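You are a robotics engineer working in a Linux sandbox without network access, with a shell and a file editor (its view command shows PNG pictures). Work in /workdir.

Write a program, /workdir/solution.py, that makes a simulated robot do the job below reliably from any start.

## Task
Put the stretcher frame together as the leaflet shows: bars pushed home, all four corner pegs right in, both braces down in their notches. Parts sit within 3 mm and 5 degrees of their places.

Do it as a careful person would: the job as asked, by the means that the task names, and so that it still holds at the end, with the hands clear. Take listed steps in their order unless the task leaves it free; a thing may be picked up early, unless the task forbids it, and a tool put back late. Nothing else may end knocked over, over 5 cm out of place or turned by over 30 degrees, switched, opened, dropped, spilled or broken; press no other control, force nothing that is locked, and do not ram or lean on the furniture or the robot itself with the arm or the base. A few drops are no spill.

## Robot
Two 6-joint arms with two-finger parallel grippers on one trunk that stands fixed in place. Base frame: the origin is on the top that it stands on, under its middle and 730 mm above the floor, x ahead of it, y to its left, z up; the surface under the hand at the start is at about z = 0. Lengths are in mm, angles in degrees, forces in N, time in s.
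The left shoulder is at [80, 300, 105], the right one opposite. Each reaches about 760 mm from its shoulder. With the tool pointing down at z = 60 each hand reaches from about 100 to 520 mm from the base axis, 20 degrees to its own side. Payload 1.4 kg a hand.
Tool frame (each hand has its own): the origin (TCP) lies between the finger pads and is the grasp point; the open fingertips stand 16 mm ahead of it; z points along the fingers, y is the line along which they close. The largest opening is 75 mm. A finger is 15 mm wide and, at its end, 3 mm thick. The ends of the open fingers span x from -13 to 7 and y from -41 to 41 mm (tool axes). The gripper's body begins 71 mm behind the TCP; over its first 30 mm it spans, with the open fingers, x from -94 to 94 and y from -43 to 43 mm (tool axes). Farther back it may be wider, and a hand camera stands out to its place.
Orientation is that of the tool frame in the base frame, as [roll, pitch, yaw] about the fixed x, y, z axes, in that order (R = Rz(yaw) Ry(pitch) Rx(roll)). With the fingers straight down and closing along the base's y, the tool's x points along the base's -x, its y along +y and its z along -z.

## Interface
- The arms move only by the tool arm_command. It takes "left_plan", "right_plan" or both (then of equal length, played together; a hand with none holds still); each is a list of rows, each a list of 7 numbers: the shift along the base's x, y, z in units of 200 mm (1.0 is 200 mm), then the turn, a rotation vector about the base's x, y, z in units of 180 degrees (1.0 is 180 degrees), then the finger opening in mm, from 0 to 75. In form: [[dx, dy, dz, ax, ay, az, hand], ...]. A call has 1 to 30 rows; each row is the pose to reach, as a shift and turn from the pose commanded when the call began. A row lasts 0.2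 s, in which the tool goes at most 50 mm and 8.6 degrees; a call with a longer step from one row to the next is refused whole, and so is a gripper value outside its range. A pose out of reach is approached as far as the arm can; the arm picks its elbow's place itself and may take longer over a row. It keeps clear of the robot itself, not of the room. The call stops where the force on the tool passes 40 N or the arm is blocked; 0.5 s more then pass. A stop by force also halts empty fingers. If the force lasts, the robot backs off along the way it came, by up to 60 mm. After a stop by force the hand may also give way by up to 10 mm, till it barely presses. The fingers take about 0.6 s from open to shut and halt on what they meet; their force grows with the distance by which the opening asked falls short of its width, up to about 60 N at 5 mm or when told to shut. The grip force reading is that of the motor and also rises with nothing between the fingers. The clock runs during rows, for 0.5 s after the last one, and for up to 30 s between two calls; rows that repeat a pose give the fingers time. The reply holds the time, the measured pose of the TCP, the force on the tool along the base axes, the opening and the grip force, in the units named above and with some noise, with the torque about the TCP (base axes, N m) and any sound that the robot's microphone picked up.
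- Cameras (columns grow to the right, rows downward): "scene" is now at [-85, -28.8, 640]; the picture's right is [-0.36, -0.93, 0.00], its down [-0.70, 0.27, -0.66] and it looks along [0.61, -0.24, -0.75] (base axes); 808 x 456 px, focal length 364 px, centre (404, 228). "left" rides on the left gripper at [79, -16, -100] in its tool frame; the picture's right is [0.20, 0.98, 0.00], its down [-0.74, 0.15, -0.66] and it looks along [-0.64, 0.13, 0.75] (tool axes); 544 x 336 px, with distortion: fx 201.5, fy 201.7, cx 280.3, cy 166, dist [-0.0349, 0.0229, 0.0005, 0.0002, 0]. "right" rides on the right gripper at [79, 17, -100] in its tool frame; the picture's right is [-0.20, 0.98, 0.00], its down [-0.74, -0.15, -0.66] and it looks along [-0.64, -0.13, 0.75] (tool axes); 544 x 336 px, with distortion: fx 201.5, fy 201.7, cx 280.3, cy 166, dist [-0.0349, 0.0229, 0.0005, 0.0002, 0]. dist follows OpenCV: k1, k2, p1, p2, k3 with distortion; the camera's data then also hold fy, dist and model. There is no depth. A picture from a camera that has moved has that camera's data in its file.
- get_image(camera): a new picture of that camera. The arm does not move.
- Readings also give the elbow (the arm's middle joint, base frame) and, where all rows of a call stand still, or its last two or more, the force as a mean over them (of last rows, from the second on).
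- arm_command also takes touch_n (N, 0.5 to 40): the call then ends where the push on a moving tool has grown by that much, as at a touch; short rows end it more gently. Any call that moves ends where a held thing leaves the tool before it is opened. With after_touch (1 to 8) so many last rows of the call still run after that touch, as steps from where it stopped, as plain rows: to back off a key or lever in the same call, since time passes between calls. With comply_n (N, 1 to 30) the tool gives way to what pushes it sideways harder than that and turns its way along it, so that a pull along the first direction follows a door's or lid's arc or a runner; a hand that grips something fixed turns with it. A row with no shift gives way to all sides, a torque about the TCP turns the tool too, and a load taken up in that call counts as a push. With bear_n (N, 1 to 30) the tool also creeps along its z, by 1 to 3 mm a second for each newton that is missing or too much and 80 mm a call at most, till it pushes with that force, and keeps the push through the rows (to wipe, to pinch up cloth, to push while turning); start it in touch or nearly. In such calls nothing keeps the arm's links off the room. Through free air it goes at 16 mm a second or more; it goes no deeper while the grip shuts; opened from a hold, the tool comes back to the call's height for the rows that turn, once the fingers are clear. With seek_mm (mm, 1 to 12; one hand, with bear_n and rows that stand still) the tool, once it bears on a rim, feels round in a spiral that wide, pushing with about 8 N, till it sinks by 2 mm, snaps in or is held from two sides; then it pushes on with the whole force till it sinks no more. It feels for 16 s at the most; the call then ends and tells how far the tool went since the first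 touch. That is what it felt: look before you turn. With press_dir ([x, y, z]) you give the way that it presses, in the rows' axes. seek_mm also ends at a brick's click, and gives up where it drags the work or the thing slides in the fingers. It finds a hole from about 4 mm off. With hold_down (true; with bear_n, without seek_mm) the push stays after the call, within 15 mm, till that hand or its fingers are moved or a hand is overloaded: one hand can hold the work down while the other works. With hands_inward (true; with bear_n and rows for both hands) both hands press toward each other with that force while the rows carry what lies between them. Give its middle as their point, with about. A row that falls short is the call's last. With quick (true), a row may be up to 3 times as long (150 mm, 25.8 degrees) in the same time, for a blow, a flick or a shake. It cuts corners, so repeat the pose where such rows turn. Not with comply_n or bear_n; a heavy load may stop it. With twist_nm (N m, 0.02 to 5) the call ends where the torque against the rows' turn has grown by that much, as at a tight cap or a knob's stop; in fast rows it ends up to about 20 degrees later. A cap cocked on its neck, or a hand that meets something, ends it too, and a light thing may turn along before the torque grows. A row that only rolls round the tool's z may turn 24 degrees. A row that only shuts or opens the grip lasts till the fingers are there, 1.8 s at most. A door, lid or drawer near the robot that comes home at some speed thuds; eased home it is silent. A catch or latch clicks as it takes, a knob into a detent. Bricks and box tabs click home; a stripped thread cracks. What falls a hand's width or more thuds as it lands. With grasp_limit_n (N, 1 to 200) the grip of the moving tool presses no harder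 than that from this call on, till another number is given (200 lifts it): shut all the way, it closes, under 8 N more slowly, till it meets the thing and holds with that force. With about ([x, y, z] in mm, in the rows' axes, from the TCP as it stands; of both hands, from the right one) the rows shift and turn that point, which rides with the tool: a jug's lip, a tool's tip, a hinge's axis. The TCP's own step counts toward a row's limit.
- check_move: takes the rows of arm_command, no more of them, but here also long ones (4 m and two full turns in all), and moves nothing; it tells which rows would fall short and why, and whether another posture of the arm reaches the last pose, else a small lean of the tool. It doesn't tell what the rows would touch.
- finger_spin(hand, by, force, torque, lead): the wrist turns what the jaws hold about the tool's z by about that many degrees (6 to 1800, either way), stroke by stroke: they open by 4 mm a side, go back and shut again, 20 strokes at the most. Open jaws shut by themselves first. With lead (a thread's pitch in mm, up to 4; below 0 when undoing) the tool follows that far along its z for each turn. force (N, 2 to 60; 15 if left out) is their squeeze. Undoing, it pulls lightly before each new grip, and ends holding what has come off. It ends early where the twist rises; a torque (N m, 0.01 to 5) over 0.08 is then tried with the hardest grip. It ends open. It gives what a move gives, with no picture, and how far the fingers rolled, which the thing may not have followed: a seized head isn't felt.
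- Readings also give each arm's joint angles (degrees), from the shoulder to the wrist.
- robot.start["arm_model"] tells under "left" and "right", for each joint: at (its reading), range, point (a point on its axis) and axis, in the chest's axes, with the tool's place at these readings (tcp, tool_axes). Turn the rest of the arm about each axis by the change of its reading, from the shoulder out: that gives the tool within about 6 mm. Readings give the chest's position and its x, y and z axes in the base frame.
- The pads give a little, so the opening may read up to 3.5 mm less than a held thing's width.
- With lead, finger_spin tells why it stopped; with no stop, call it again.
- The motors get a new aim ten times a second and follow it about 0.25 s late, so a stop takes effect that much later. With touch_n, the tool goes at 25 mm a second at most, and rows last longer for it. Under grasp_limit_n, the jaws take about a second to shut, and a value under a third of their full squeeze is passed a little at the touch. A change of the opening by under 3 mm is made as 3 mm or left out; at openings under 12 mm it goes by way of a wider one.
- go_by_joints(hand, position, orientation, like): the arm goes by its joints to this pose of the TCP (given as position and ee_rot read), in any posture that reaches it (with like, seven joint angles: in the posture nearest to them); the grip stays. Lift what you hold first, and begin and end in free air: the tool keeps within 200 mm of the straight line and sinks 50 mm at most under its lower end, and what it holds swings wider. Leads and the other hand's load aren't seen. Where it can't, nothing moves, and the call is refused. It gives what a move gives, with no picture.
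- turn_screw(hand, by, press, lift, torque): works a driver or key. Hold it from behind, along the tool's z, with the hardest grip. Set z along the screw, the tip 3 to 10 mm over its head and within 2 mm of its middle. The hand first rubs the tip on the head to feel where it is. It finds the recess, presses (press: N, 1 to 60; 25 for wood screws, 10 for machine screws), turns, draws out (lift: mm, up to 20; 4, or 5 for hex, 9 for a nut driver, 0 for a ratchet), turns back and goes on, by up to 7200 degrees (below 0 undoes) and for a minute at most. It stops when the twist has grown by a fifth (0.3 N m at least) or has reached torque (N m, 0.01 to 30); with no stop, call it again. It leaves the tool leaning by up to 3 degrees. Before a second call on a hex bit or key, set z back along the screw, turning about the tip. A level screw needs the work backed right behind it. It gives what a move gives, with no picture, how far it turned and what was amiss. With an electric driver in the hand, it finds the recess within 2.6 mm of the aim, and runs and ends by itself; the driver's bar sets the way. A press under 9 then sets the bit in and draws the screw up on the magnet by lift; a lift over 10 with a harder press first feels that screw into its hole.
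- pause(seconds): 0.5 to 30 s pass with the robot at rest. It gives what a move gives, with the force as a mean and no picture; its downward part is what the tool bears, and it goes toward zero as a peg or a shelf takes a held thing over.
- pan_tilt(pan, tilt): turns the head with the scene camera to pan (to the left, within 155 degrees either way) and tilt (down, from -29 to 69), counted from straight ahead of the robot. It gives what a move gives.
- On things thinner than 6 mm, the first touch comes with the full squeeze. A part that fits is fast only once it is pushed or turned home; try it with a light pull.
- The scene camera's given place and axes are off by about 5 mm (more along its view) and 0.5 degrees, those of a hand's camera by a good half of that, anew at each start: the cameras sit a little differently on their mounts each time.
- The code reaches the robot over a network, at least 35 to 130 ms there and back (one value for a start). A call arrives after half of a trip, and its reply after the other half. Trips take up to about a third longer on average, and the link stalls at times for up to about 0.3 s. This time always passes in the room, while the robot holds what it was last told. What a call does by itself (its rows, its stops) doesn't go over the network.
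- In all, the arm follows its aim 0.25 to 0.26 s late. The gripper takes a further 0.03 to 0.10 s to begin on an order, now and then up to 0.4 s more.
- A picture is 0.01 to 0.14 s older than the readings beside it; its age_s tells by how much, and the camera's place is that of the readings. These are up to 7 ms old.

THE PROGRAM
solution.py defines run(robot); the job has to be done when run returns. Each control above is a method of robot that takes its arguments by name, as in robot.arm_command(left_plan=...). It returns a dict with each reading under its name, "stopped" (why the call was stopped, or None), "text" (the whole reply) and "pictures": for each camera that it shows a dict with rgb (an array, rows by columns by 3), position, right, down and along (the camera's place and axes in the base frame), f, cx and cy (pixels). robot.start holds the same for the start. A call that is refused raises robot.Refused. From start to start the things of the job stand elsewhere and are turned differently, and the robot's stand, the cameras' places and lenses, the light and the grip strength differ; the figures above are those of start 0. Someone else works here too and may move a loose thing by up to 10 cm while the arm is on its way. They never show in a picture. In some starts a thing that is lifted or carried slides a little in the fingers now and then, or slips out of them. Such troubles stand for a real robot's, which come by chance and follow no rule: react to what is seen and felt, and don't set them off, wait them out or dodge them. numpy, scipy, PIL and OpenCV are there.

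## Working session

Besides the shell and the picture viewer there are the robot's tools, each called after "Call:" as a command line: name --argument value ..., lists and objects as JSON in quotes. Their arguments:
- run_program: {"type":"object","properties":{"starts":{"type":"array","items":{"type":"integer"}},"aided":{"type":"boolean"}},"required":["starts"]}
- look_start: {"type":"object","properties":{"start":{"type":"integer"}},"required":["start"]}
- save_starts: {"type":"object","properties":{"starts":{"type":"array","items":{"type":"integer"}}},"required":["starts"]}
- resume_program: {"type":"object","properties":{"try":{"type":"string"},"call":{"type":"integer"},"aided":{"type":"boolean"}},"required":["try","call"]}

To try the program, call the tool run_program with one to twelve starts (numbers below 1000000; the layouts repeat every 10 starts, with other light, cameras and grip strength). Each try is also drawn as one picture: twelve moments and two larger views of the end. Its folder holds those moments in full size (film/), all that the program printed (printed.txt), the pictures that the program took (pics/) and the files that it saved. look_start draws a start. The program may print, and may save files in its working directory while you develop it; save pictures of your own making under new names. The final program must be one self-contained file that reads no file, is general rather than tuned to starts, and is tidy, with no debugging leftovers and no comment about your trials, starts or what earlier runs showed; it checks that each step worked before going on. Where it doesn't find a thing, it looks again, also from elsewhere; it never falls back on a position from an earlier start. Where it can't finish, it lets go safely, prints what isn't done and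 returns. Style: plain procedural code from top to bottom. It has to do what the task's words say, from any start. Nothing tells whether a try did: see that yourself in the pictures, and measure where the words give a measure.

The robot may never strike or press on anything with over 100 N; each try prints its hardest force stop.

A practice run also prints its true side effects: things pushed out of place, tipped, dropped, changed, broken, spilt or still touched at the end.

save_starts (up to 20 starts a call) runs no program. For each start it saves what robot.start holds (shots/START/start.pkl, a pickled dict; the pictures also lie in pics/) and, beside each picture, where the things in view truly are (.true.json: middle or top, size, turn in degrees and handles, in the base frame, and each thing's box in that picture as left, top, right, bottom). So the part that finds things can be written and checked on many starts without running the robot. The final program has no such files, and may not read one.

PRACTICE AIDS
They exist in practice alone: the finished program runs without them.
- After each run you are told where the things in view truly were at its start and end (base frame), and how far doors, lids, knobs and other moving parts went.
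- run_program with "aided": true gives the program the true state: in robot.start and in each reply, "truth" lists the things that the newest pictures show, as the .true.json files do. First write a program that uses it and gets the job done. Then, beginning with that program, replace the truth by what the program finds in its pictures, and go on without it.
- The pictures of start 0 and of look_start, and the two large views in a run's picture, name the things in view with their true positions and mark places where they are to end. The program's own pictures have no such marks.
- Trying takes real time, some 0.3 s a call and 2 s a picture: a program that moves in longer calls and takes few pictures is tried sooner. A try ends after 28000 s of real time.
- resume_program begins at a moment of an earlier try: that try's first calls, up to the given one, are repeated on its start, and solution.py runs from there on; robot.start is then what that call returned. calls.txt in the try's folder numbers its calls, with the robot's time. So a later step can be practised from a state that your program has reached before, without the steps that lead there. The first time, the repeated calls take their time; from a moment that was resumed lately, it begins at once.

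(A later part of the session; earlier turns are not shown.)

```bash
cd /workdir && cat src/10_geom.py src/20_models.py src/30_vision.py
```

```text
from contextlib import suppress
from dataclasses import dataclass, replace
from types import SimpleNamespace

import cv2
import numpy as np
from scipy.spatial.transform import Rotation

X, Y, Z = np.eye(3)


# ---------------------------------------------------------------- poses

def pose(position=(0, 0, 0), rotation=np.eye(3)):
    T = np.eye(4)
    T[:3, :3], T[:3, 3] = rotation, position
    return T


def turn(axis, degrees):
    return cv2.Rodrigues(np.radians(degrees) * np.asarray(axis, float))[0]


def rotvec(R):
    """The rotation vector of R, in degrees."""
    return np.degrees(Rotation.from_matrix(R).as_rotvec())


def inverse(T):
    return pose(-T[:3, :3].T @ T[:3, 3], T[:3, :3].T)


def place_of(T, points):
    return np.asarray(points, float) @ T[:3, :3].T + T[:3, 3]


def nudged(T, step, pivot=None):
    """T shifted by step[:3] (mm) and turned by step[3:] (degrees) about the pivot."""
    pivot = T[:3, 3] if pivot is None else pivot
    R = turn(step[3:], 1)
    return pose(pivot + R @ (T[:3, 3] - pivot) + step[:3], R @ T[:3, :3])


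def lifted(T, mm):
    return pose(mm * Z) @ T


def gap(goal, T):
    """The step that takes T to goal."""
    return np.r_[goal[:3, 3] - T[:3, 3], rotvec(goal[:3, :3] @ T[:3, :3].T)]


def yaw_of(T):
    return np.degrees(np.arctan2(T[1, 0], T[0, 0]))


def wrap(angle, period=360):
    return (angle + period / 2) % period - period / 2


def flat_pose(x, y, z, yaw):
    return pose((x, y, z), turn(Z, yaw))


def norm(v):
    return float(np.linalg.norm(v))


def unit(v):
    return v / np.linalg.norm(v, axis=-1, keepdims=True)



# ---------------------------------------------------------------- the parts' shapes
# A part's own frame: x along it, z up from its underside (a peg's: from under its head).

BOARD_TOP, BAR_TOP, BAR_HALF, NOTCH_HALF, NOTCH_FLOOR = 12., 20.5, 17.9, 12.55, 9.5
LONG_HOLE, SHORT_HOLE = 132., 102.
BRACE_TOP, BRACE_HALF, BRACE_SEAT, LAP_HALF, LAP_FLOOR = 10.3, 11.9, 10., 12.6, 4.9
HOLDER_TOP, HEAD_TOP, HEAD_RADIUS, PEG_TIP = 22.5, 11.8, 7.3, np.array([0, 0, -19.3])
SIZES = {"board": (880, 350, BOARD_TOP), "long bar": (300, 36, BAR_TOP), "short bar": (240, 36, BAR_TOP), "long brace": (299, 24, BRACE_TOP),
         "short brace": (238, 24, BRACE_TOP), "holder": (200, 40, HOLDER_TOP), "peg": (15, 15, HEAD_TOP)}

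# Rough colours, as [log brightness, log red/blue, log green/red].
WOOD, BRACE, GREY = np.array([.15, .45, -.16]), np.array([-.05, .68, -.29]), np.array([0., 0, 0])
GREEN, BROWN, TABLE = np.array([-.85, -.2, .35]), np.array([-1.15, .46, -.29]), np.array([-.1, .66, -.23])
SHADE = np.array([-.65, .05, -.02])


def segment(a, b, spacing=1.0):
    """Points along an edge, as rows of [place, step to the next, number]."""
    a, b = np.array(a, float), np.array(b, float)
    n = max(1, round(norm(b - a) / spacing) - 1)
    t = np.arange(1, n + 1)[:, None] / (n + 1)
    return np.c_[a + t * (b - a), np.tile((b - a) / (n + 1), (n, 1)), np.arange(n) - n // 2]


def circle(x, z, radius, n=32):
    a = np.arange(n) * 2 * np.pi / n
    c, s, zero = radius * np.cos(a), radius * np.sin(a), np.zeros(n)
    return np.c_[x + c, s, z + zero, -s * 2 * np.pi / n, c * 2 * np.pi / n, zero, np.arange(n) * 2]


def extruded(half_outline, half_width, spacing=1.0):
    """The edges of a part whose side view is this outline and its mirror image."""
    outline = list(half_outline) + [(-x, z) for x, z in reversed(half_outline)]
    edges = []
    for (x0, z0), (x1, z1) in zip(outline, outline[1:] + outline[:1]):
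        edges.append(segment((x0, -half_width, z0), (x0, half_width, z0), spacing))
        edges += [segment((x0, y, z0), (x1, y, z1), spacing) for y in (-half_width, half_width)]
    return edges


def shape(colour, side, edges, slabs=(), holes=(), rods=(), slot=None):
    """slabs: (x0, x1, half width, z0, z1), mirrored in x, as is the shaded slot; holes: (x, z, radius); rods: (radius, z0, z1)."""
    boxes = np.array([[(a, -y, z0), (b, y, z1)] for x0, x1, y, z0, z1 in slabs
                      for a, b in (((x0, x1), (-x1, -x0)) if x0 else ((-x1, x1),))])
    edges = edges + [circle(*hole) for hole in holes] + [circle(0, z, r) for r, z0, z1 in rods for z in (z0, z1)]
    return SimpleNamespace(colour=colour, side=side, edges=np.vstack(edges), boxes=boxes, holes=holes, rods=rods, slot=slot)


def long_bar_shape(end=150, slot=114, low=7.1, high=14):
    outline = [(end, 0), (end, low), (slot, low), (slot, high), (end, high), (end, BAR_TOP), (NOTCH_HALF, BAR_TOP), (NOTCH_HALF, NOTCH_FLOOR)]
    slabs = [(0, end, BAR_HALF, 0, low), (0, slot, BAR_HALF, low, NOTCH_FLOOR), (NOTCH_HALF, slot, BAR_HALF, NOTCH_FLOOR, high),
             (NOTCH_HALF, end, BAR_HALF, high, BAR_TOP)]
    return shape(WOOD, WOOD + SHADE, extruded(outline, BAR_HALF), slabs, [(x, BAR_TOP, 4.05) for x in (-LONG_HOLE, LONG_HOLE)],
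                 slot=(slot - .1, end - .01, BAR_HALF - .01, low - .01, high + .01))


def short_bar_shape(shoulder=84, taper=115.8, tip=119.8, low=6.9, high=13.5, half=17.8):
    edges = extruded([(shoulder, 0), (shoulder, BAR_TOP), (NOTCH_HALF, BAR_TOP), (NOTCH_HALF, NOTCH_FLOOR)], BAR_HALF)
    for s in (-1, 1):
        edges += [segment((s * tip, 3 - half, z), (s * tip, half - 3, z)) for z in (low + 1.5, high - 1.4)]
        for z in (low, high):
            edges.append(segment((s * shoulder, -half, z), (s * shoulder, half, z)))
            edges += [segment((s * shoulder, y, z), (s * taper, y, z)) for y in (-half, half)]
    slabs = [(0, shoulder, BAR_HALF, 0, NOTCH_FLOOR), (NOTCH_HALF, shoulder, BAR_HALF, NOTCH_FLOOR, BAR_TOP),
             (shoulder, taper, half, low, high), (shoulder, tip, half - 3, low + 1.5, high - 1.4)]
    return shape(WOOD, WOOD + SHADE, edges, slabs, [(x, high, 3.8) for x in (-SHORT_HOLE, SHORT_HOLE)])


SHAPES = {
    "board": shape(GREY, TABLE + SHADE, extruded([(440, 0), (440, BOARD_TOP)], 175, 2), [(0, 440, 175, 0, BOARD_TOP)]),
    "long bar": long_bar_shape(),
    "short bar": short_bar_shape(),
    "short brace": shape(BRACE, BRACE + SHADE, extruded([(119.2, 0), (119.2, BRACE_TOP), (LAP_HALF, BRACE_TOP), (LAP_HALF, LAP_FLOOR)], BRACE_HALF),
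                         [(0, 119.2, BRACE_HALF, 0, LAP_FLOOR), (LAP_HALF, 119.2, BRACE_HALF, LAP_FLOOR, BRACE_TOP)]),
    "long brace": shape(BRACE, BRACE + SHADE, extruded([(LAP_HALF, LAP_FLOOR), (LAP_HALF, 0), (149.5, 0), (149.5, BRACE_TOP)], BRACE_HALF),
                        [(LAP_HALF, 149.5, BRACE_HALF, 0, LAP_FLOOR), (0, 149.5, BRACE_HALF, LAP_FLOOR, BRACE_TOP)]),
    "holder": shape(GREEN, GREEN, extruded([(100.3, 0), (100.3, HOLDER_TOP)], 20), [(0, 100.3, 20, 0, HOLDER_TOP)]),
    "peg": shape(BROWN, BROWN, [], rods=[(HEAD_RADIUS, .2, HEAD_TOP - .5), (3.5, -16.3, .2), (1.9, PEG_TIP[2], -16.3)]),
}

# ---------------------------------------------------------------- fitting the shapes to a picture

COLOUR_SPREAD, DARK_SPREAD = np.array([.45, .1, .07]), np.array([.3, .35, .15])  # a dark thing's tint changes with the light on it
GAMMA = 1.5


def camera_pose(picture):
    axes = np.c_[picture["right"], picture["down"], picture["along"]]
    return pose(picture["position"], Rotation.from_matrix(axes).as_matrix())


def make_view(picture, camera):
    rgb = picture["rgb"].astype(np.float32)
    r, g, b = np.log(np.moveaxis(rgb, 2, 0) + 8)
    return SimpleNamespace(rgb=rgb, light=(rgb / 255) ** GAMMA, tone=np.dstack([(r + g + b) / 3, r - b, g - r]), camera=camera, hidden=np.zeros(r.shape, np.uint8),
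                           f=np.array([picture["f"], picture.get("fy", picture["f"])]), centre=np.array([picture["cx"], picture["cy"]]),
                           dist=np.array(picture.get("dist", np.zeros(5)), float))


def project(view, points):
    """Pixels of points that are given in the camera's frame."""
    x, y = (points[:, :2] / np.maximum(points[:, 2:], 1)).T
    k1, k2, p1, p2, k3 = view.dist
    r2 = np.minimum(x * x + y * y, 6)
    k = 1 + r2 * (k1 + r2 * (k2 + r2 * k3))
    return view.centre + view.f * np.c_[x * k + 2 * p1 * x * y + p2 * (r2 + 2 * x * x), y * k + 2 * p2 * x * y + p1 * (r2 + 2 * y * y)]


def pixels_of(view, points):
    return project(view, place_of(inverse(view.camera), points))


def in_sight(view, pixels, border=2):
    h, w = view.hidden.shape
    u, v = np.round(np.clip(pixels, -1e4, 1e4)).astype(int).T
    inside = (u >= border) & (u < w - border) & (v >= border) & (v < h - border)
    return inside & (view.hidden[v.clip(0, h - 1), u.clip(0, w - 1)] == 0)


def cast(parts, origin, rays):
    """How far each ray goes (in ray lengths), and the colour that it should meet there: none behind the board, the first of the parts."""
    depth = origin[2] / np.maximum(-rays[:, 2], 1e-6)
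    ground = place_of(inverse(parts[0].pose), origin + depth[:, None] * rays)
    colour = np.where(((ground[:, 1] < -165) | (np.abs(ground[:, 0]) > 560))[:, None], np.nan, TABLE)
    for part in parts:
        form, back = SHAPES[part.kind], inverse(part.pose)
        o, d = place_of(back, origin), rays @ back[:3, :3].T + 1e-12
        up = part.pose[2, :3]
        for low, high in form.boxes:
            a, b = (low - o) / d, (high - o) / d
            enter = np.minimum(a, b)
            t = enter.max(1)
            hit = np.flatnonzero((t < np.maximum(a, b).min(1)) & (t > 0) & (t < depth))
            depth[hit] = t[hit]
            colour[hit] = np.where(np.abs(up[enter[hit].argmax(1)])[:, None] > .7, form.colour, form.side)
            p = o + t[hit, None] * d[hit]
            for x, z, radius in form.holes:
                colour[hit[(np.hypot(p[:, 0] - x, p[:, 1]) < radius) & (np.abs(p[:, 2] - z) < .01)]] = form.colour + 2 * SHADE
            if form.slot:
                x0, x1, y, z0, z1 = form.slot
                colour[hit[((np.abs(p) > (x0, -1, z0)) & (np.abs(p) < (x1, y, z1))).all(1)]] = form.colour + 2 * SHADE
        for radius, z0, z1 in form.rods:
            a, b = (d[:, :2] ** 2).sum(1), d[:, :2] @ o[:2]
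            root = np.sqrt(np.maximum(b * b - a * (o[:2] @ o[:2] - radius ** 2), 0))
            ends = (np.array([[z0], [z1]]) - o[2]) / d[:, 2]
            t = np.maximum((-b - root) / a, ends.min(0))
            hit = np.flatnonzero((t < np.minimum((-b + root) / a, ends.max(0))) & (t > 0) & (t < depth))
            depth[hit] = t[hit]
            colour[hit] = np.where((t == ends.min(0))[hit, None], form.colour, form.side)
    return depth, colour


def outline_of(part, eye):
    """A part's edge points in its own frame; a rod's flanks depend on where it is seen from."""
    form = SHAPES[part.kind]
    flank = unit(np.cross(Z, place_of(inverse(part.pose), eye)) + 1e-9)
    return np.vstack([form.edges] + [segment(s * r * flank + z0 * Z, s * r * flank + z1 * Z)
                                     for r, z0, z1 in form.rods for s in (-1, 1)])


def thin_out(view, points, steps, numbers, spacing):
    """Of edge points in the camera's frame, those in sight about `spacing` pixels apart; with their pixels and normals."""
    pixels = project(view, points)
    along = project(view, points + steps) - pixels
    length = np.linalg.norm(along, axis=1) + 1e-6
    every = 2 ** np.round(np.log2(spacing / length)).clip(0, 6)
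    keep = np.flatnonzero((points[:, 2] > 20) & (numbers % every == 0) & in_sight(view, pixels))
    return keep, pixels[keep], along[keep, ::-1] * (1, -1) / length[keep, None]


def edge_samples(view, parts, spacing, outlines_only, ignored):
    """The edge points that should show in the picture, and the change of colour to expect across each."""
    eye, back = view.camera[:3, 3], inverse(view.camera)
    rows = [outline_of(part, eye) for part in parts]
    owner = np.concatenate([np.full(len(r), i) for i, r in enumerate(rows)])
    points = np.vstack([place_of(back @ part.pose, r[:, :3]) for part, r in zip(parts, rows)])
    steps = np.vstack([r[:, 3:6] @ (back @ part.pose)[:3, :3].T for part, r in zip(parts, rows)])
    rows = np.vstack(rows)
    keep, pixels, normals = thin_out(view, points, steps, rows[:, 6], spacing)
    points, owner, crosswise = points[keep], owner[keep], np.abs(unit(rows[keep, 3:6])[:, 0]) < .8
    across = np.c_[normals / view.f, np.zeros(len(keep))]
    rays = np.vstack([points / points[:, 2:] + k * across for k in (0, -.6, .6, -2.2, 2.2, -8, 8)])
    depth, colour = cast(parts, eye, rays @ view.camera[:3, :3].T)
    colour = colour.reshape(7, -1, 3)
    change = colour[4] - colour[3] if outlines_only else colour[2] - colour[1]
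    tinted = np.linalg.norm((change / COLOUR_SPREAD)[:, 1:], axis=1) > 2.5
    lone = (colour[1] == colour[3]).all(1) & (colour[2] == colour[4]).all(1)
    usable = (depth[:len(keep)] > points[:, 2] - 1) & (np.linalg.norm((colour[2] - colour[1]) / COLOUR_SPREAD, axis=1) > .8)
    usable &= np.array([part not in ignored for part in parts])[owner] & (tinted | lone & (not outlines_only))
    wooden_top, board = (colour[..., :2] > (-.2, .3)).all(2), (colour == GREY).all(2)
    usable &= ~(wooden_top[3] & wooden_top[4] | (board[3:5] & wooden_top[5:]).any(0))  # a narrow gap's far side would be taken for the edge
    dark = np.array([part.kind == "peg" for part in parts])[owner[usable], None]
    probe = change[usable] / np.where(dark, DARK_SPREAD, COLOUR_SPREAD * (1e3 if outlines_only else 1, 1, 1)) ** 2
    return SimpleNamespace(points=points[usable], owner=owner[usable], pixels=pixels[usable], normals=normals[usable], crosswise=crosswise[usable],
                           weight=np.where(lone, 1, .15)[usable], probe=probe / (probe * change[usable]).sum(1, keepdims=True))


def profiles(image, samples, offsets):
    """The picture's values along each sample's normal, smoothed along the edge."""
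    line = samples.pixels[:, None] + offsets[None, :, None] * samples.normals[:, None]
    along = (samples.normals[:, ::-1] * (1, -1))[:, None]
    return sum(cv2.remap(image, (line + k * along).astype(np.float32), None, cv2.INTER_LINEAR, borderMode=cv2.BORDER_REPLICATE)
               for k in (-1, 0, 1)) / 3


def edge_candidates(view, samples, reach, count):
    """Up to `count` offsets (pixels) along each normal at which the expected edge may lie, and how well each matches."""
    step, rows = .5, np.arange(len(samples.pixels))[:, None]
    offsets = np.arange(-reach - 3, reach + 3.1, step)
    tone = np.einsum("nkc,nc->nk", profiles(view.tone, samples, offsets), samples.probe)
    rise = tone[:, 6:] - tone[:, :-6]
    middle = offsets[3:-3]
    free = in_sight(view, (samples.pixels[:, None] + middle[None, :, None] * samples.normals[:, None]).reshape(-1, 2))
    peaks = np.where((rise >= np.roll(rise, 1, 1)) & (rise > np.roll(rise, -1, 1)) & free.reshape(rise.shape), rise, 0)[:, 3:-3]
    best = np.argsort(-peaks, axis=1)[:, :count]
    match = np.clip((peaks[rows, best] - .12) / .35, 0, 1)
    rgb = profiles(view.light, samples, offsets)
    slope = rgb[:, 2:] - rgb[:, :-2]
    at = best + 6
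    way = rgb[rows, at + 4] - rgb[rows, at - 4]
    near = at[..., None] + np.arange(-4, 5)
    steep = np.einsum("nckd,ncd->nck", slope[rows[..., None], near - 1], way)
    steep = np.maximum(steep - .4 * steep[..., 2:-2].max(2, keepdims=True), 0) * np.hanning(13)[2:-2] + 1e-12
    return (steep * offsets[near]).sum(2) / steep.sum(2), match


def pixel_motion(view, samples, pivots):
    """How far each sample moves along its normal per mm and per degree of a motion about its pivot."""
    p, n = samples.points, samples.normals * view.f
    pull = np.c_[n, -(n * p[:, :2]).sum(1) / p[:, 2]] / p[:, 2:] @ view.camera[:3, :3].T
    return np.c_[pull, np.radians(np.cross(place_of(view.camera, p) - pivots, pull))]


def settle(motion, offsets, match, weight, information, pull, step, widths, noise):
    """The step that draws the samples to their candidates, as the window about each narrows."""
    for width in widths:
        likeness = match * np.exp(-.5 * ((offsets - (motion @ step)[:, None]) / width) ** 2)
        total = likeness.sum(1) + 1e-9
        w = weight * total / (total + .25) / max(noise, width) ** 2
        normal = information + motion.T @ (motion * w[:, None])
        step = np.linalg.solve(normal, pull + motion.T @ (w * (likeness * offsets).sum(1) / total))
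    return step, normal


def agreement(motion, offsets, match, steps, width):
    shifts = (steps @ motion.T).astype(np.float32)
    return (match * np.maximum(1 - ((offsets - shifts[..., None]) / (2 * width)) ** 2, 0)).max(-1)


def fit(view, parts, camera_spread, pivot, wide=True, ignored=()):
    """Moves the camera and the parts, each within its spread, till their edges lie on the picture's.

    A part with `held` set rides with the camera. Leaves in each part how many edge points were in sight and what share matched."""
    n, random = len(parts), np.random.default_rng(0)
    prior = np.zeros((6 * n + 6, 6 * n + 6))
    for i, spread in enumerate([part.spread for part in parts] + [camera_spread]):
        prior[6 * i:6 * i + 6, 6 * i:6 * i + 6] = np.linalg.inv(spread)
    moved = np.zeros(6 * n + 6)
    normal = prior
    for part in parts:
        part.seen, part.share = 0, 0.
    for spacing, reach, widths in [(12, 36, (4, 3, 2, 2))][:wide] + [(7, 9, (4, 3, 2.5, 2, 1.5, 1)), (4, 3, (1.5, 1, .8, .6, .6))]:
        samples = edge_samples(view, parts, spacing, reach > 20, ignored)
        if len(samples.owner) < 10:
            break
        offsets, match = edge_candidates(view, samples, reach, 4 if reach > 20 else 2)
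        motion = np.zeros((len(offsets), n + 1, 6))
        centres = np.array([part.pose[:3, 3] for part in parts])
        motion[np.arange(len(offsets)), samples.owner] = pixel_motion(view, samples, centres[samples.owner])
        loose = np.array([not part.held for part in parts])[samples.owner]
        motion[:, n] = -pixel_motion(view, samples, pivot) * loose[:, None]
        motion = motion.reshape(len(offsets), -1)
        starts = [np.zeros(6 * n + 6)]
        if reach > 20:
            tries = random.multivariate_normal(np.zeros(len(prior)), np.linalg.inv(prior), 600, method="cholesky")
            tries *= random.uniform(.2, 1.2, (600, 1))
            starts += list(tries[np.argsort(-agreement(motion, offsets, match, tries, 4).sum(1))[:7]])
        results = [settle(motion, offsets, match, samples.weight if reach < 20 else 1, prior, -prior @ moved, s, widths, .7) for s in starts]
        step, normal = max(results, key=lambda r: agreement(motion, offsets, match, r[0], 1.5).sum() - .5 * r[0] @ prior @ r[0])
        moved += step
        for i, part in enumerate(parts):
            part.pose = nudged(part.pose, step[6 * i:6 * i + 6])
            if part.held:
                part.pose = nudged(part.pose, step[-6:], pivot)
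        view.camera = nudged(view.camera, step[-6:], pivot)
        good = agreement(motion, offsets, match, step, .6) > .3
        for i, part in enumerate(parts):
            weight = samples.weight * (samples.owner == i)
            across = weight * samples.crosswise
            part.seen, part.share = weight.sum(), min(weight @ good / max(weight.sum(), 1), (across @ good + 4) / (across.sum() + 4) + .2)
        view.debug = (samples, offsets, match, motion, step, good)
    spread = np.linalg.inv(normal)
    for i, part in enumerate(parts):
        part.spread = spread[6 * i:6 * i + 6, 6 * i:6 * i + 6]
    return spread[-6:, -6:]


def spread_of(*sigmas):
    return np.diag(np.square(np.maximum(sigmas, 1e-3)))


def lying(mm, degrees):
    return spread_of(mm, mm, 0, 0, 0, degrees)


@dataclass(eq=False)
class Part:
    kind: str
    pose: np.ndarray
    spread: np.ndarray
    home: np.ndarray = None  # its pose in the finished frame
    seat: tuple = None  # the part that it sits in, and its pose there
    held: bool = False
    lost: bool = False
    false_alarms: int = 0  # how often it seemed lost and was found in its old place
    seen: float = 0
    share: float = 0
```

```bash
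cd /workdir && cat src/35_fingers.py src/40_arm.py src/45_search.py
```

```text
# ---------------------------------------------------------------- the fingers in their own camera's picture
# Points of a finger: x and z of the tool frame, y outward from its pad.

FINGER = np.array([(6.6, 24.6, -52), (7.2, 7.3, -11.7), (6.6, 2.8, 15.7), (6.6, .1, 15.7), (-5.5, -.35, 14.3), (-59.2, 2.8, -45)])
FINGER_ROOT = np.array([(7, 26, -52), (7, 24, -71), (7, 2, -71), (-59, 2, -71), (-59, 24, -71)])
GRIPPER_BODY = np.array([(x, y, z) for x, z in ((6, -63), (6, -110), (-60, -66), (-60, -110)) for y in (-45, 45)], float)


def finger_points(points, side, opening):
    return (points + (0, opening / 2, 0)) * (1, side, 1)


def hide_gripper(view, mount, opening, margin=5):
    """Marks the pixels that the gripper covers."""
    blocks = [finger_points(p, side, opening) for side in (-1, 1) for p in (FINGER[1:], np.vstack([FINGER[:2], FINGER[-1:], FINGER_ROOT]))]
    for block in blocks + [GRIPPER_BODY]:
        corners = project(view, place_of(inverse(mount), block))
        cv2.fillConvexPoly(view.hidden, cv2.convexHull(np.round(corners * 8).astype(np.int32)), 1, shift=3)
    view.hidden = cv2.dilate(view.hidden, np.ones((margin, margin)))


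def finger_samples(view, opening):
    """Points of the fingers' outline, where the picture should go from dark to light."""
    back, rows, inner = inverse(view.camera), [], []
    for side in (-1, 1):
        corners = finger_points(FINGER, side, opening)
        pad_shows = side * view.camera[1, 3] < opening / 2 - 3
        for i in (0, 1, 2, 3, 4) if pad_shows else (0, 1, 2):
            rows.append(segment(corners[i], corners[i + 1], .5))
            inner.append(np.tile(finger_points(np.array([0, 3, -10.]), side, opening), (len(rows[-1]), 1)))
    rows, inner = np.vstack(rows), np.vstack(inner)
    points = place_of(back, rows[:, :3])
    keep, pixels, normals = thin_out(view, points, rows[:, 3:6] @ back[:3, :3].T, rows[:, 6], 2)
    normals *= np.sign(((pixels - pixels_of(view, inner[keep])) * normals).sum(1, keepdims=True))
    keep, pixels, normals = (a[pixels[:, 1] < view.centre[1] + 75] for a in (keep, pixels, normals))
    return SimpleNamespace(points=points[keep], pixels=pixels, normals=normals, probe=np.tile([1.2, 0, 0], (len(keep), 1)))


def fit_mount(picture, mount, opening):
    """Where the camera truly sits on the gripper, by the fingers' outline in its picture."""
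    view, moved = make_view(picture, mount), np.zeros(6)
    prior = np.linalg.inv(spread_of(3, 3, 3, .35, .35, .35))
    for reach, widths in ((16, (10, 7, 5, 3, 2)), (5, (2, 1.5, 1)), (3, (1, .7, .7))):
        samples = finger_samples(view, opening)
        offsets, match = edge_candidates(view, samples, reach, 2)
        motion = -pixel_motion(view, samples, view.camera[:3, 3])
        step, _ = settle(motion, offsets, match, 1, prior, -prior @ moved, np.zeros(6), widths, .7)
        view.camera = nudged(view.camera, step)
        moved += step
    return view.camera


# ---------------------------------------------------------------- the arms
# "Read" poses are those of the motors; "true" poses are those that the hand's camera shows.

JOINTS = [0, 1, 3, 4, 5, 6]
BACKLASH = np.array([.15, 0, 0, 0, .14, .05])  # degrees either way, of the joints that gravity doesn't preload
FLEX = .04  # how far a link gives, as a share of its motor's lag
DOWN = np.diag([-1., 1, -1])


class Trouble(Exception):
    """A step went wrong."""


def read_pose(reply, hand):
    return pose(reply[hand + "_position"], Rotation.from_euler("xyz", reply[hand + "_ee_rot"], degrees=True).as_matrix())


def new_arm(robot, hand):
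    start = robot.start
    model, chest = start["arm_model"][hand], np.round(start["chest position"]) * Z
    pick = lambda key: np.array(model[key], float)[JOINTS]
    arm = SimpleNamespace(robot=robot, hand=hand, zero=pick("at"), limits=pick("range"), points=pick("point") + chest, axes=unit(pick("axis")),
                          tool=pose(model["tcp"] + chest, Rotation.from_matrix(np.transpose(model["tool_axes"])).as_matrix()),
                          lag=np.outer((1, -1), (.45, .95, .95, .8, .75, .8)), way=np.zeros(6), taken_up=np.zeros(6), sightings=[], learned=None,
                          load=None, grip=75., mount=inverse(read_pose(start, hand)) @ camera_pose(start["pictures"][hand]))
    arm.aim = arm.motors = np.array(start[hand + "_joint angles"])[JOINTS]
    take_reading(arm, start)
    return arm


def links(arm, q):
    """The tool's pose at these joint angles, and each joint's place and axis."""
    R, t, points, axes = np.eye(3), np.zeros(3), np.zeros((6, 3)), np.zeros((6, 3))
    for i in range(6):
        points[i], axes[i] = R @ arm.points[i] + t, R @ arm.axes[i]
        R = R @ turn(arm.axes[i], q[i] - arm.zero[i])
        t = points[i] - R @ arm.points[i]
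    return pose(t, R) @ arm.tool, points, axes


def forward(arm, q):
    """The tool's pose at these joint angles, and its motion (mm, degrees) per degree of each joint."""
    T, points, axes = links(arm, q)
    return T, np.vstack([np.radians(np.cross(axes, T[:3, 3] - points)).T, axes.T])


def joints_for(arm, goal, q=None):
    """The joint angles for a read pose, or None if it is beyond the arm's length."""
    if q is None:
        bearing = np.degrees(np.arctan2(*(goal[:2, 3] - arm.points[0, :2])[::-1])) * arm.axes[0, 2]
        q = np.array([bearing, 25, 85, 60, 90, 0])
        q[5] = yaw_of(inverse(forward(arm, q)[0]) @ goal) * np.sign(arm.axes[5] @ arm.tool[:3, 2])
    scale = np.array([1, 1, 1, 4, 4, 4])
    for _ in range(25):
        T, J = forward(arm, q)
        miss, J = gap(goal, T) * scale, J * scale[:, None]
        if norm(miss) < .01:
            return q
        step = np.linalg.solve(J.T @ J + .001 * np.eye(6), J.T @ miss)
        q = q + step * min(1, 20 / np.abs(step).max())
    return None


def leeway(arm, q):
    """Degrees left to the nearest joint stop or to a stretched elbow."""
    return -1 if q is None else min((q - arm.limits[:, 0]).min(), (arm.limits[:, 1] - q).min(), q[2] - 22)


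def take_reading(arm, reply):
    """Takes the joints' angles from a reply: the motors', less what backlash and flex have swallowed."""
    angles = np.array(reply[arm.hand + "_joint angles"])[JOINTS]
    motors = joints_for(arm, read_pose(reply, arm.hand), angles)
    motors = angles if motors is None else motors
    arm.taken_up, arm.motors = np.clip(arm.taken_up + motors - arm.motors, -BACKLASH, BACKLASH), motors
    arm.q = motors - arm.taken_up - FLEX * np.clip(arm.aim - motors, -4, 4)
    arm.read = forward(arm, arm.q)[0]
    arm.opening, arm.force = reply[arm.hand + "_opening"], np.array(reply[arm.hand + "_ft_force"])


# The difference between true and read poses is learned from the pictures, as a Gaussian process over postures and time.

def error_terms(arm, q):
    T, J = forward(arm, q)
    base = np.eye(6)
    base[:3, 3:] = np.radians(np.cross(np.eye(3), T[:3, 3] - arm.points[0])).T
    return np.c_[J * 1.5, base * (6, 6, 3, 1, 1, 1), np.kron(np.eye(2), T[:3, :3]) * (1, 1, 1, .4, .4, .4)], J


def error_covariance(a, b):
    """a, b: (joint angles, count of the sighting, fixed terms, Jacobians), each an array over sightings."""
    apart = (((a[0][:, None] - b[0][None]) * (1, 1, 1, 1, 1, .4)) ** 2).sum(2)
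    drift = .5 ** 2 * np.exp(-apart / 5000) + .14 ** 2 * np.exp(-np.sqrt(apart) / 20 - np.abs(a[1][:, None] - b[1][None]) / 2)
    rows = lambda terms: terms.reshape(6 * len(terms), -1)
    return rows(a[2]) @ rows(b[2]).T + np.kron(drift, np.ones((6, 6))) * (rows(a[3]) @ rows(b[3]).T)


def learn_error(arm, true, spread):
    count = arm.sightings[-1][1] + 1 if arm.sightings else 0
    arm.sightings = arm.sightings[-69:] + [(arm.q, count, *error_terms(arm, arm.q), gap(true, arm.read), spread)]
    columns = [np.array(c) for c in zip(*arm.sightings)]
    covariance = error_covariance(columns, columns)
    for i, noise in enumerate(columns[5]):
        covariance[6 * i:6 * i + 6, 6 * i:6 * i + 6] += noise + spread_of(.1, .1, .1, .04, .04, .04)
    arm.learned = columns, np.linalg.solve(covariance, columns[4].ravel()), covariance


def error_at(arm, q):
    if arm.learned is None:
        return np.zeros(6)
    columns, weights, _ = arm.learned
    here = [np.array([c]) for c in (q, columns[1][-1], *error_terms(arm, q))]
    return error_covariance(here, columns) @ weights


def error_spread(arm):
    """How unsure the tool's true pose is before the next sighting."""
    here = [np.array([c]) for c in (arm.q, arm.sightings[-1][1] + 1 if arm.sightings else 0, *error_terms(arm, arm.q))]
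    spread = error_covariance(here, here)
    if arm.learned is not None:
        link = error_covariance(here, arm.learned[0])
        spread = spread - link @ np.linalg.solve(arm.learned[2], link.T)
    return spread


def true_pose(arm):
    return nudged(arm.read, error_at(arm, arm.q))


def joints_for_true(arm, goal, q=None):
    for _ in range(2):
        rough = joints_for(arm, goal, q) if q is None else q
        q = None if rough is None else joints_for(arm, nudged(goal, -error_at(arm, rough)), rough)
        if q is None:
            return None
    return q


def send(arm, aims, rest=3):
    """Plays these joint aims, one a row, and holds the last for `rest` rows more."""
    rows, last = [], arm.aim
    for aim in aims:
        aim = np.clip(aim, arm.limits[:, 0] + .3, arm.limits[:, 1] - .3)
        step = gap(forward(arm, aim)[0], forward(arm, last)[0])
        count = int(max(norm(step[:3]) / 42, norm(step[3:]) / 7.5)) + 1
        rows += list(np.linspace(last, aim, count + 1)[1:])
        last = aim
    rows += [last] * rest
    for first in range(0, len(rows), 30):
        origin = forward(arm, arm.aim)[0]
        plan = [[*(gap(forward(arm, q)[0], origin) / (200, 200, 200, 180, 180, 180)).tolist(), arm.grip] for q in rows[first:first + 30]]
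        reply = arm.robot.arm_command(**{arm.hand + "_plan": plan})
        arm.aim = rows[first:first + 30][-1]
        take_reading(arm, reply)
        if arm.load and arm.grip == 0 and arm.opening < 4:
            arm.load.pose = true_pose(arm) @ arm.in_hand
            arm.load.held, arm.load.lost, arm.load = False, True, None
            reply = {"stopped": "what it held has slipped out"}
        if reply["stopped"]:
            arm.aim = arm.motors
            raise Trouble(f"the {arm.hand} arm stopped: {reply['stopped']}")


def friction(q):
    """The shoulder's friction grows with the weight that it bears."""
    return np.array([1, 1 + np.sin(np.radians(q[1])), 1, 1, 1, 1])


def lag_for(arm, way, q):
    return np.where(way == 0, arm.aim - arm.q, friction(q) * np.where(way > 0, arm.lag[0], arm.lag[1]))


def learn_lag(arm, way, miss):
    """Corrects the lag of the joints that have gone a way and ended so far short."""
    for j in np.flatnonzero((way != 0) & (np.abs(miss) < 1.5)):
        lag = arm.lag[int(way[j] < 0), j] + .25 * miss[j] / friction(arm.q)[j]
        arm.lag[int(way[j] < 0), j] = way[j] * np.clip(way[j] * lag, .25, 1.5)


def follow(arm, path, free=True, rest=4):
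    """Takes the joints along the path, aiming ahead of each by as much as its friction holds it back."""
    aims, turning_point, begin = [], arm.q.copy(), arm.q.copy()
    way = np.zeros(6)
    for q in path:
        goes = np.abs(q - turning_point) > np.where((q - turning_point) * way > 0, 0, .06)
        way = np.where(goes, np.sign(q - turning_point), way)
        turning_point = np.where(goes, q, turning_point)
        aims.append(turning_point + lag_for(arm, way, q))
    last_leg = path[-1] - (path[-6] if len(path) > 5 else begin)
    send(arm, aims, rest)
    arm.way = np.where(way != 0, way, arm.way)
    if free:
        learn_lag(arm, way * (last_leg * way > .5), path[-1] - arm.q)


def trim(arm, q, slack, point=(0, 0, 0), rounds=5):
    """Works the joints through their friction till a point of the tool is within `slack` (3 mm, 3 degrees) of where the angles q put it."""
    goal = forward(arm, q)[0] @ pose(point)
    for _ in range(rounds):
        miss = gap(goal, arm.read @ pose(point)) / slack
        if max(norm(miss[:3]), norm(miss[3:])) < 1 or np.abs(arm.aim - arm.q).max() > 3:
            return
        J = forward(arm, arm.q)[1]
        J[:3] += np.radians(np.cross(J[3:].T, arm.read[:3, :3] @ point)).T
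        J /= np.array(slack)[:, None]
        best, step = np.inf, None
        for chosen in range(1, 64):
            used = (chosen >> np.arange(6)) & 1
            trial = np.linalg.solve((J * used).T @ (J * used) + .05 * np.eye(6), (J * used).T @ miss)
            unsure = np.array([.08, .11, .13, .08, .06, .08]) * friction(arm.q) * used * np.where(trial * arm.way > 0, 1, 1.6)
            cost = ((miss - J @ trial) ** 2).sum() + ((J * unsure) ** 2).sum()
            if cost < best:
                best, step = cost, trial
        way = np.sign(step) * (np.abs(step) > .01)
        onward = arm.aim + step + np.abs(way) * (way * BACKLASH - arm.taken_up)
        turns, wanted = way * (way * arm.way <= 0), arm.q + step
        aim = np.where(turns == 0, onward, wanted + .85 * lag_for(arm, way, arm.q))
        arm.way = np.where(way != 0, way, arm.way)
        send(arm, [(arm.aim + aim) / 2, aim], 3)
        learn_lag(arm, turns * ((arm.q - wanted) * turns > .2), wanted - arm.q)


def straight_path(arm, q, end, pace):
    """Joint angles that take the tool straight from those given to a read pose, `pace` mm a row; None if the arm can't."""
    begin, least = forward(arm, q)[0], min(leeway(arm, q), 0)
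    step, path = gap(end, begin), []
    for share in np.linspace(0, 1, int(max(norm(step[:3]), 4 * norm(step[3:])) / pace) + 2)[1:]:
        q = joints_for(arm, nudged(begin, share * step), q)
        if q is None or leeway(arm, q) < least - .5:
            return None
        path.append(q)
    return path


def glide(arm, goal, pace=8, free=True):
    """Takes the tool to a true pose, in a straight line if it can."""
    end = joints_for_true(arm, goal)
    if leeway(arm, end) < 0:
        raise Trouble(f"the arm can't reach {goal[:3, 3].round()}")
    path = straight_path(arm, arm.q, forward(arm, end)[0], pace)
    if path is None:
        path = list(np.linspace(arm.q, end, int(6 * np.abs(end - arm.q).max() / pace) + 2)[1:])
    follow(arm, path, free)


def set_grip(arm, opening):
    if opening != arm.grip:
        arm.grip = float(opening)
        send(arm, [], 5)


def take_up_aim(arm):
    """Brings the arm's commanded pose, which no reading tells, to a known one just above where the tool is."""
    for rise in (6, 2, 0):
        T = lifted(arm.read, rise)
        q = joints_for(arm, T, arm.q)
        if leeway(arm, q) > 0:
            angles = Rotation.from_matrix(T[:3, :3]).as_euler("xyz", degrees=True)
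            reply = arm.robot.go_by_joints(hand=arm.hand, position=T[:3, 3].tolist(), orientation=angles.tolist())
            arm.aim = q
            take_reading(arm, reply)
            return


# ---------------------------------------------------------------- searching pictures for the board and the parts

def scene_view(robot, arms):
    """A new picture of the head's camera, with the pixels that the arms cover marked."""
    picture = robot.get_image(camera="scene")["pictures"]["scene"]
    view = make_view(picture, camera_pose(picture))
    for arm in arms:
        tool, points, _ = links(arm, arm.q)
        chain = np.vstack([points[0] * (1, 1, 0), points[1:], place_of(tool, [(-30, 0, -85), (70, 0, -115), (-10, 0, -70), (0, 0, -15)])])
        if arm.load and arm.load.kind != "peg":
            chain = np.vstack([chain, place_of(tool @ arm.in_hand, [(-120, 0, 0), (120, 0, 0)])])
        for centre in place_of(inverse(view.camera), np.linspace(chain[:-1], chain[1:], 12).reshape(-1, 3)):
            if centre[2] > 60:
                cv2.circle(view.hidden, project(view, centre[None])[0].astype(int).tolist(), int(56 * view.f[0] * norm(centre) / centre[2] ** 2), 1, -1)
    return view


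def ground_grid(origin, half_x, half_y, cell):
    """Points of the plane z = 0 of a pose, as rows by columns by 3."""
    x, y = np.meshgrid(np.arange(-half_x, half_x + 1, cell), np.arange(-half_y, half_y + 1, cell))
    return place_of(origin, np.dstack([x, y, 0 * x]))


def tones_at(view, points):
    """The colours that the picture shows at a grid of points; not a number where they are out of sight."""
    local = place_of(inverse(view.camera), points.reshape(-1, 3))
    pixels = project(view, local)
    tone = cv2.remap(view.tone, pixels.reshape(*points.shape[:2], 2).astype(np.float32), None, cv2.INTER_LINEAR)
    tone[~(in_sight(view, pixels) & (local[:, 2] > 30)).reshape(points.shape[:2])] = np.nan
    return tone


def covers(part, points, margin=0):
    """Which points lie over or under the part."""
    local = np.abs(place_of(inverse(part.pose), points))
    length, width = SIZES[part.kind][:2]
    return (local[..., 0] < length / 2 + margin) & (local[..., 1] < width / 2 + margin)


def floor_under(parts, points):
    """The height of what lies under each point."""
    sky = points.mean(0) + 1e5 * Z
    return sky[2] + cast(parts, sky, points - sky)[0] * (points[:, 2] - sky[2])


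def at_rest(kind, where, others):
    """The pose of a part that is let down at this place, on the board or on what lies there."""
    length, width, height = SIZES[kind]
    level = flat_pose(*where[:2, 3], 0, yaw_of(where))
    points = ground_grid(np.eye(4), length / 2, width / 2, 4).reshape(-1, 3)
    floor = np.maximum(floor_under(others, place_of(level, points)), BOARD_TOP)
    slopes = ground_grid(np.eye(4), 14, 14, 1).reshape(-1, 3) * (.015, .03, 0)
    heights = (floor - slopes @ points.T).max(1)
    slope = slopes[heights.argmin()]
    return lifted(level, heights.min() + height / 2) @ pose(rotation=turn(np.cross(slope, Z), np.degrees(1))) @ pose(-height / 2 * Z)


def best_rectangle(evidence, grid, length, width, weights):
    """The score and flat pose of the best rectangle; `weights` tells what the evidence within each margin about it counts."""
    cell = norm(grid[0, 1] - grid[0, 0])
    middle = (np.array(evidence.shape[::-1]) - 1) / 2
    side = int(2 * norm(middle)) + 1
    size = lambda margin: tuple(2 * round((mm / 2 + margin) / cell) for mm in (length, width))
    total = lambda image, margin: cv2.boxFilter(image, -1, size(margin), normalize=False, borderType=cv2.BORDER_CONSTANT)
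    best = (-np.inf, None, 0)
    for angle in np.arange(0, 180, 1.5):
        warp = cv2.getRotationMatrix2D(tuple(middle), angle, 1)
        warp[:, 2] += side / 2 - middle
        turned = cv2.warpAffine(evidence.astype(np.float32), warp, (side, side))
        _, score, _, at = cv2.minMaxLoc(sum(weight * total(turned, margin) for margin, weight in weights.items()))
        if score > best[0]:
            best = (score, cv2.invertAffineTransform(warp) @ (at[0] - .5, at[1] - .5, 1), angle)
    score, (column, row), angle = best
    across, down = grid[0, 1] - grid[0, 0], grid[1, 0] - grid[0, 0]
    return score * cell ** 2, flat_pose(*(grid[0, 0] + column * across + row * down), angle + np.degrees(np.arctan2(across[1], across[0])))


def find_board(view):
    """The grey board on the wooden table, or None."""
    grid = ground_grid(pose((400, 0, BOARD_TOP)), 360, 960, 6)
    warmth = tones_at(view, grid)[..., 1]
    if np.isfinite(warmth).mean() < .1:
        return None
    evidence = np.nan_to_num(np.clip((np.nanpercentile(warmth[:, :70], 75) - .33 - warmth) / .12, -1, 1))
    _, where = best_rectangle(evidence, grid, *SIZES["board"][:2], {-24: -1, 0: 2, 24: -1})
    board = Part("board", flat_pose(*where[:2, 3], 0, wrap(yaw_of(where) - 90, 180) + 90), lying(12, 1.5))
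    fit(view, [board], spread_of(.01, .01, 4, .3, .3, .01), view.camera[:3, 3])
    return board if board.seen > 60 and board.share > .5 else None


def evidence_of(kind, views, board, grid):
    """For each point of the grid: up to 1 where a part of this kind shows over it, down to -1 where none does."""
    total, on_board = np.zeros(grid.shape[:2]), covers(board, grid, -4)
    for view in views:
        low, high = (tones_at(view, grid + z * Z) for z in (2, SIZES[kind][2] - 1))
        ground = low[on_board & np.isfinite(low[..., 0])]
        if len(ground) < 500:
            continue
        grey = np.median(ground[ground[:, 1] < np.percentile(ground[:, 1], 70)], axis=0)
        channel, step = (2, .14) if kind == "holder" else (1, .2)
        total += np.nan_to_num(np.clip((np.minimum(low, high)[..., channel] - grey[channel] - step) / step * 1.7, -1, 1))
    return np.clip(total, -1, 1) * (on_board | (kind == "holder"))


def search(views, known, kinds):
    """Rough poses of parts of these kinds, as (kind, pose), apart from the parts that are known: the board and what lies on it."""
    board = known[0]
    grid = ground_grid(lifted(board.pose, BOARD_TOP), 480, 210, 3)
    evidence = {kind: evidence_of(kind, views, board, grid) for kind in kinds}
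    free, kinds, found = np.ones(grid.shape[:2]), list(kinds), []
    for part in known[1:]:
        free[covers(part, grid, 3) & (part.kind != "peg")] = 0
    best = {kind: (np.inf, None) for kind in kinds}
    while kinds:
        fresh = set()
        while (kind := max(kinds, key=lambda k: best[k][0])) not in fresh:
            best[kind] = best_rectangle(evidence[kind] * free, grid, *SIZES[kind][:2], {0: 1.5, 6: -.5})
            fresh.add(kind)
        inside = covers(Part(kind, best[kind][1], None), grid)
        if (evidence[kind] * free)[inside].mean() > .25:
            found.append((kind, best[kind][1]))
        free[cv2.dilate(inside.astype(np.uint8), np.ones((3, 3))) > 0] = 0
        kinds.remove(kind)
    return found


def dark_spots(views, known):
    """The likeliest places for the head of a loose peg: one for a peg that lies, and one for a peg that stands on its tip."""
    grid = ground_grid(known[0].pose, 480, 220, 3)
    grid[..., 2] = floor_under(known, grid.reshape(-1, 3)).reshape(grid.shape[:2])
    for height in (HEAD_RADIUS, HEAD_TOP / 2 - PEG_TIP[2]):
        heads, votes = grid + height * Z, np.zeros(grid.shape[:2])
        for view in views:
            tone, eye = tones_at(view, heads), view.camera[:3, 3]
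            depth, behind = (a.reshape(*grid.shape[:2], -1) for a in cast(known, eye, heads.reshape(-1, 3) - eye))
            bare = np.isfinite(tone[..., 0]) & (behind == GREY).all(2)
            if bare.sum() > 500:
                tone = tone - np.median(tone[bare], axis=0)
                plain = np.isfinite(tone[..., 0]) & (depth[..., 0] > 1) & (behind[..., 0] > -.3)
                votes += plain * np.where((tone[..., 0] < -.45) & (tone[..., 2] < -.1), 1, -.5)
        _, score, _, (column, row) = cv2.minMaxLoc(cv2.blur(votes, (3, 3)))
        if score > .5:
            yield score, heads[row, column]
```

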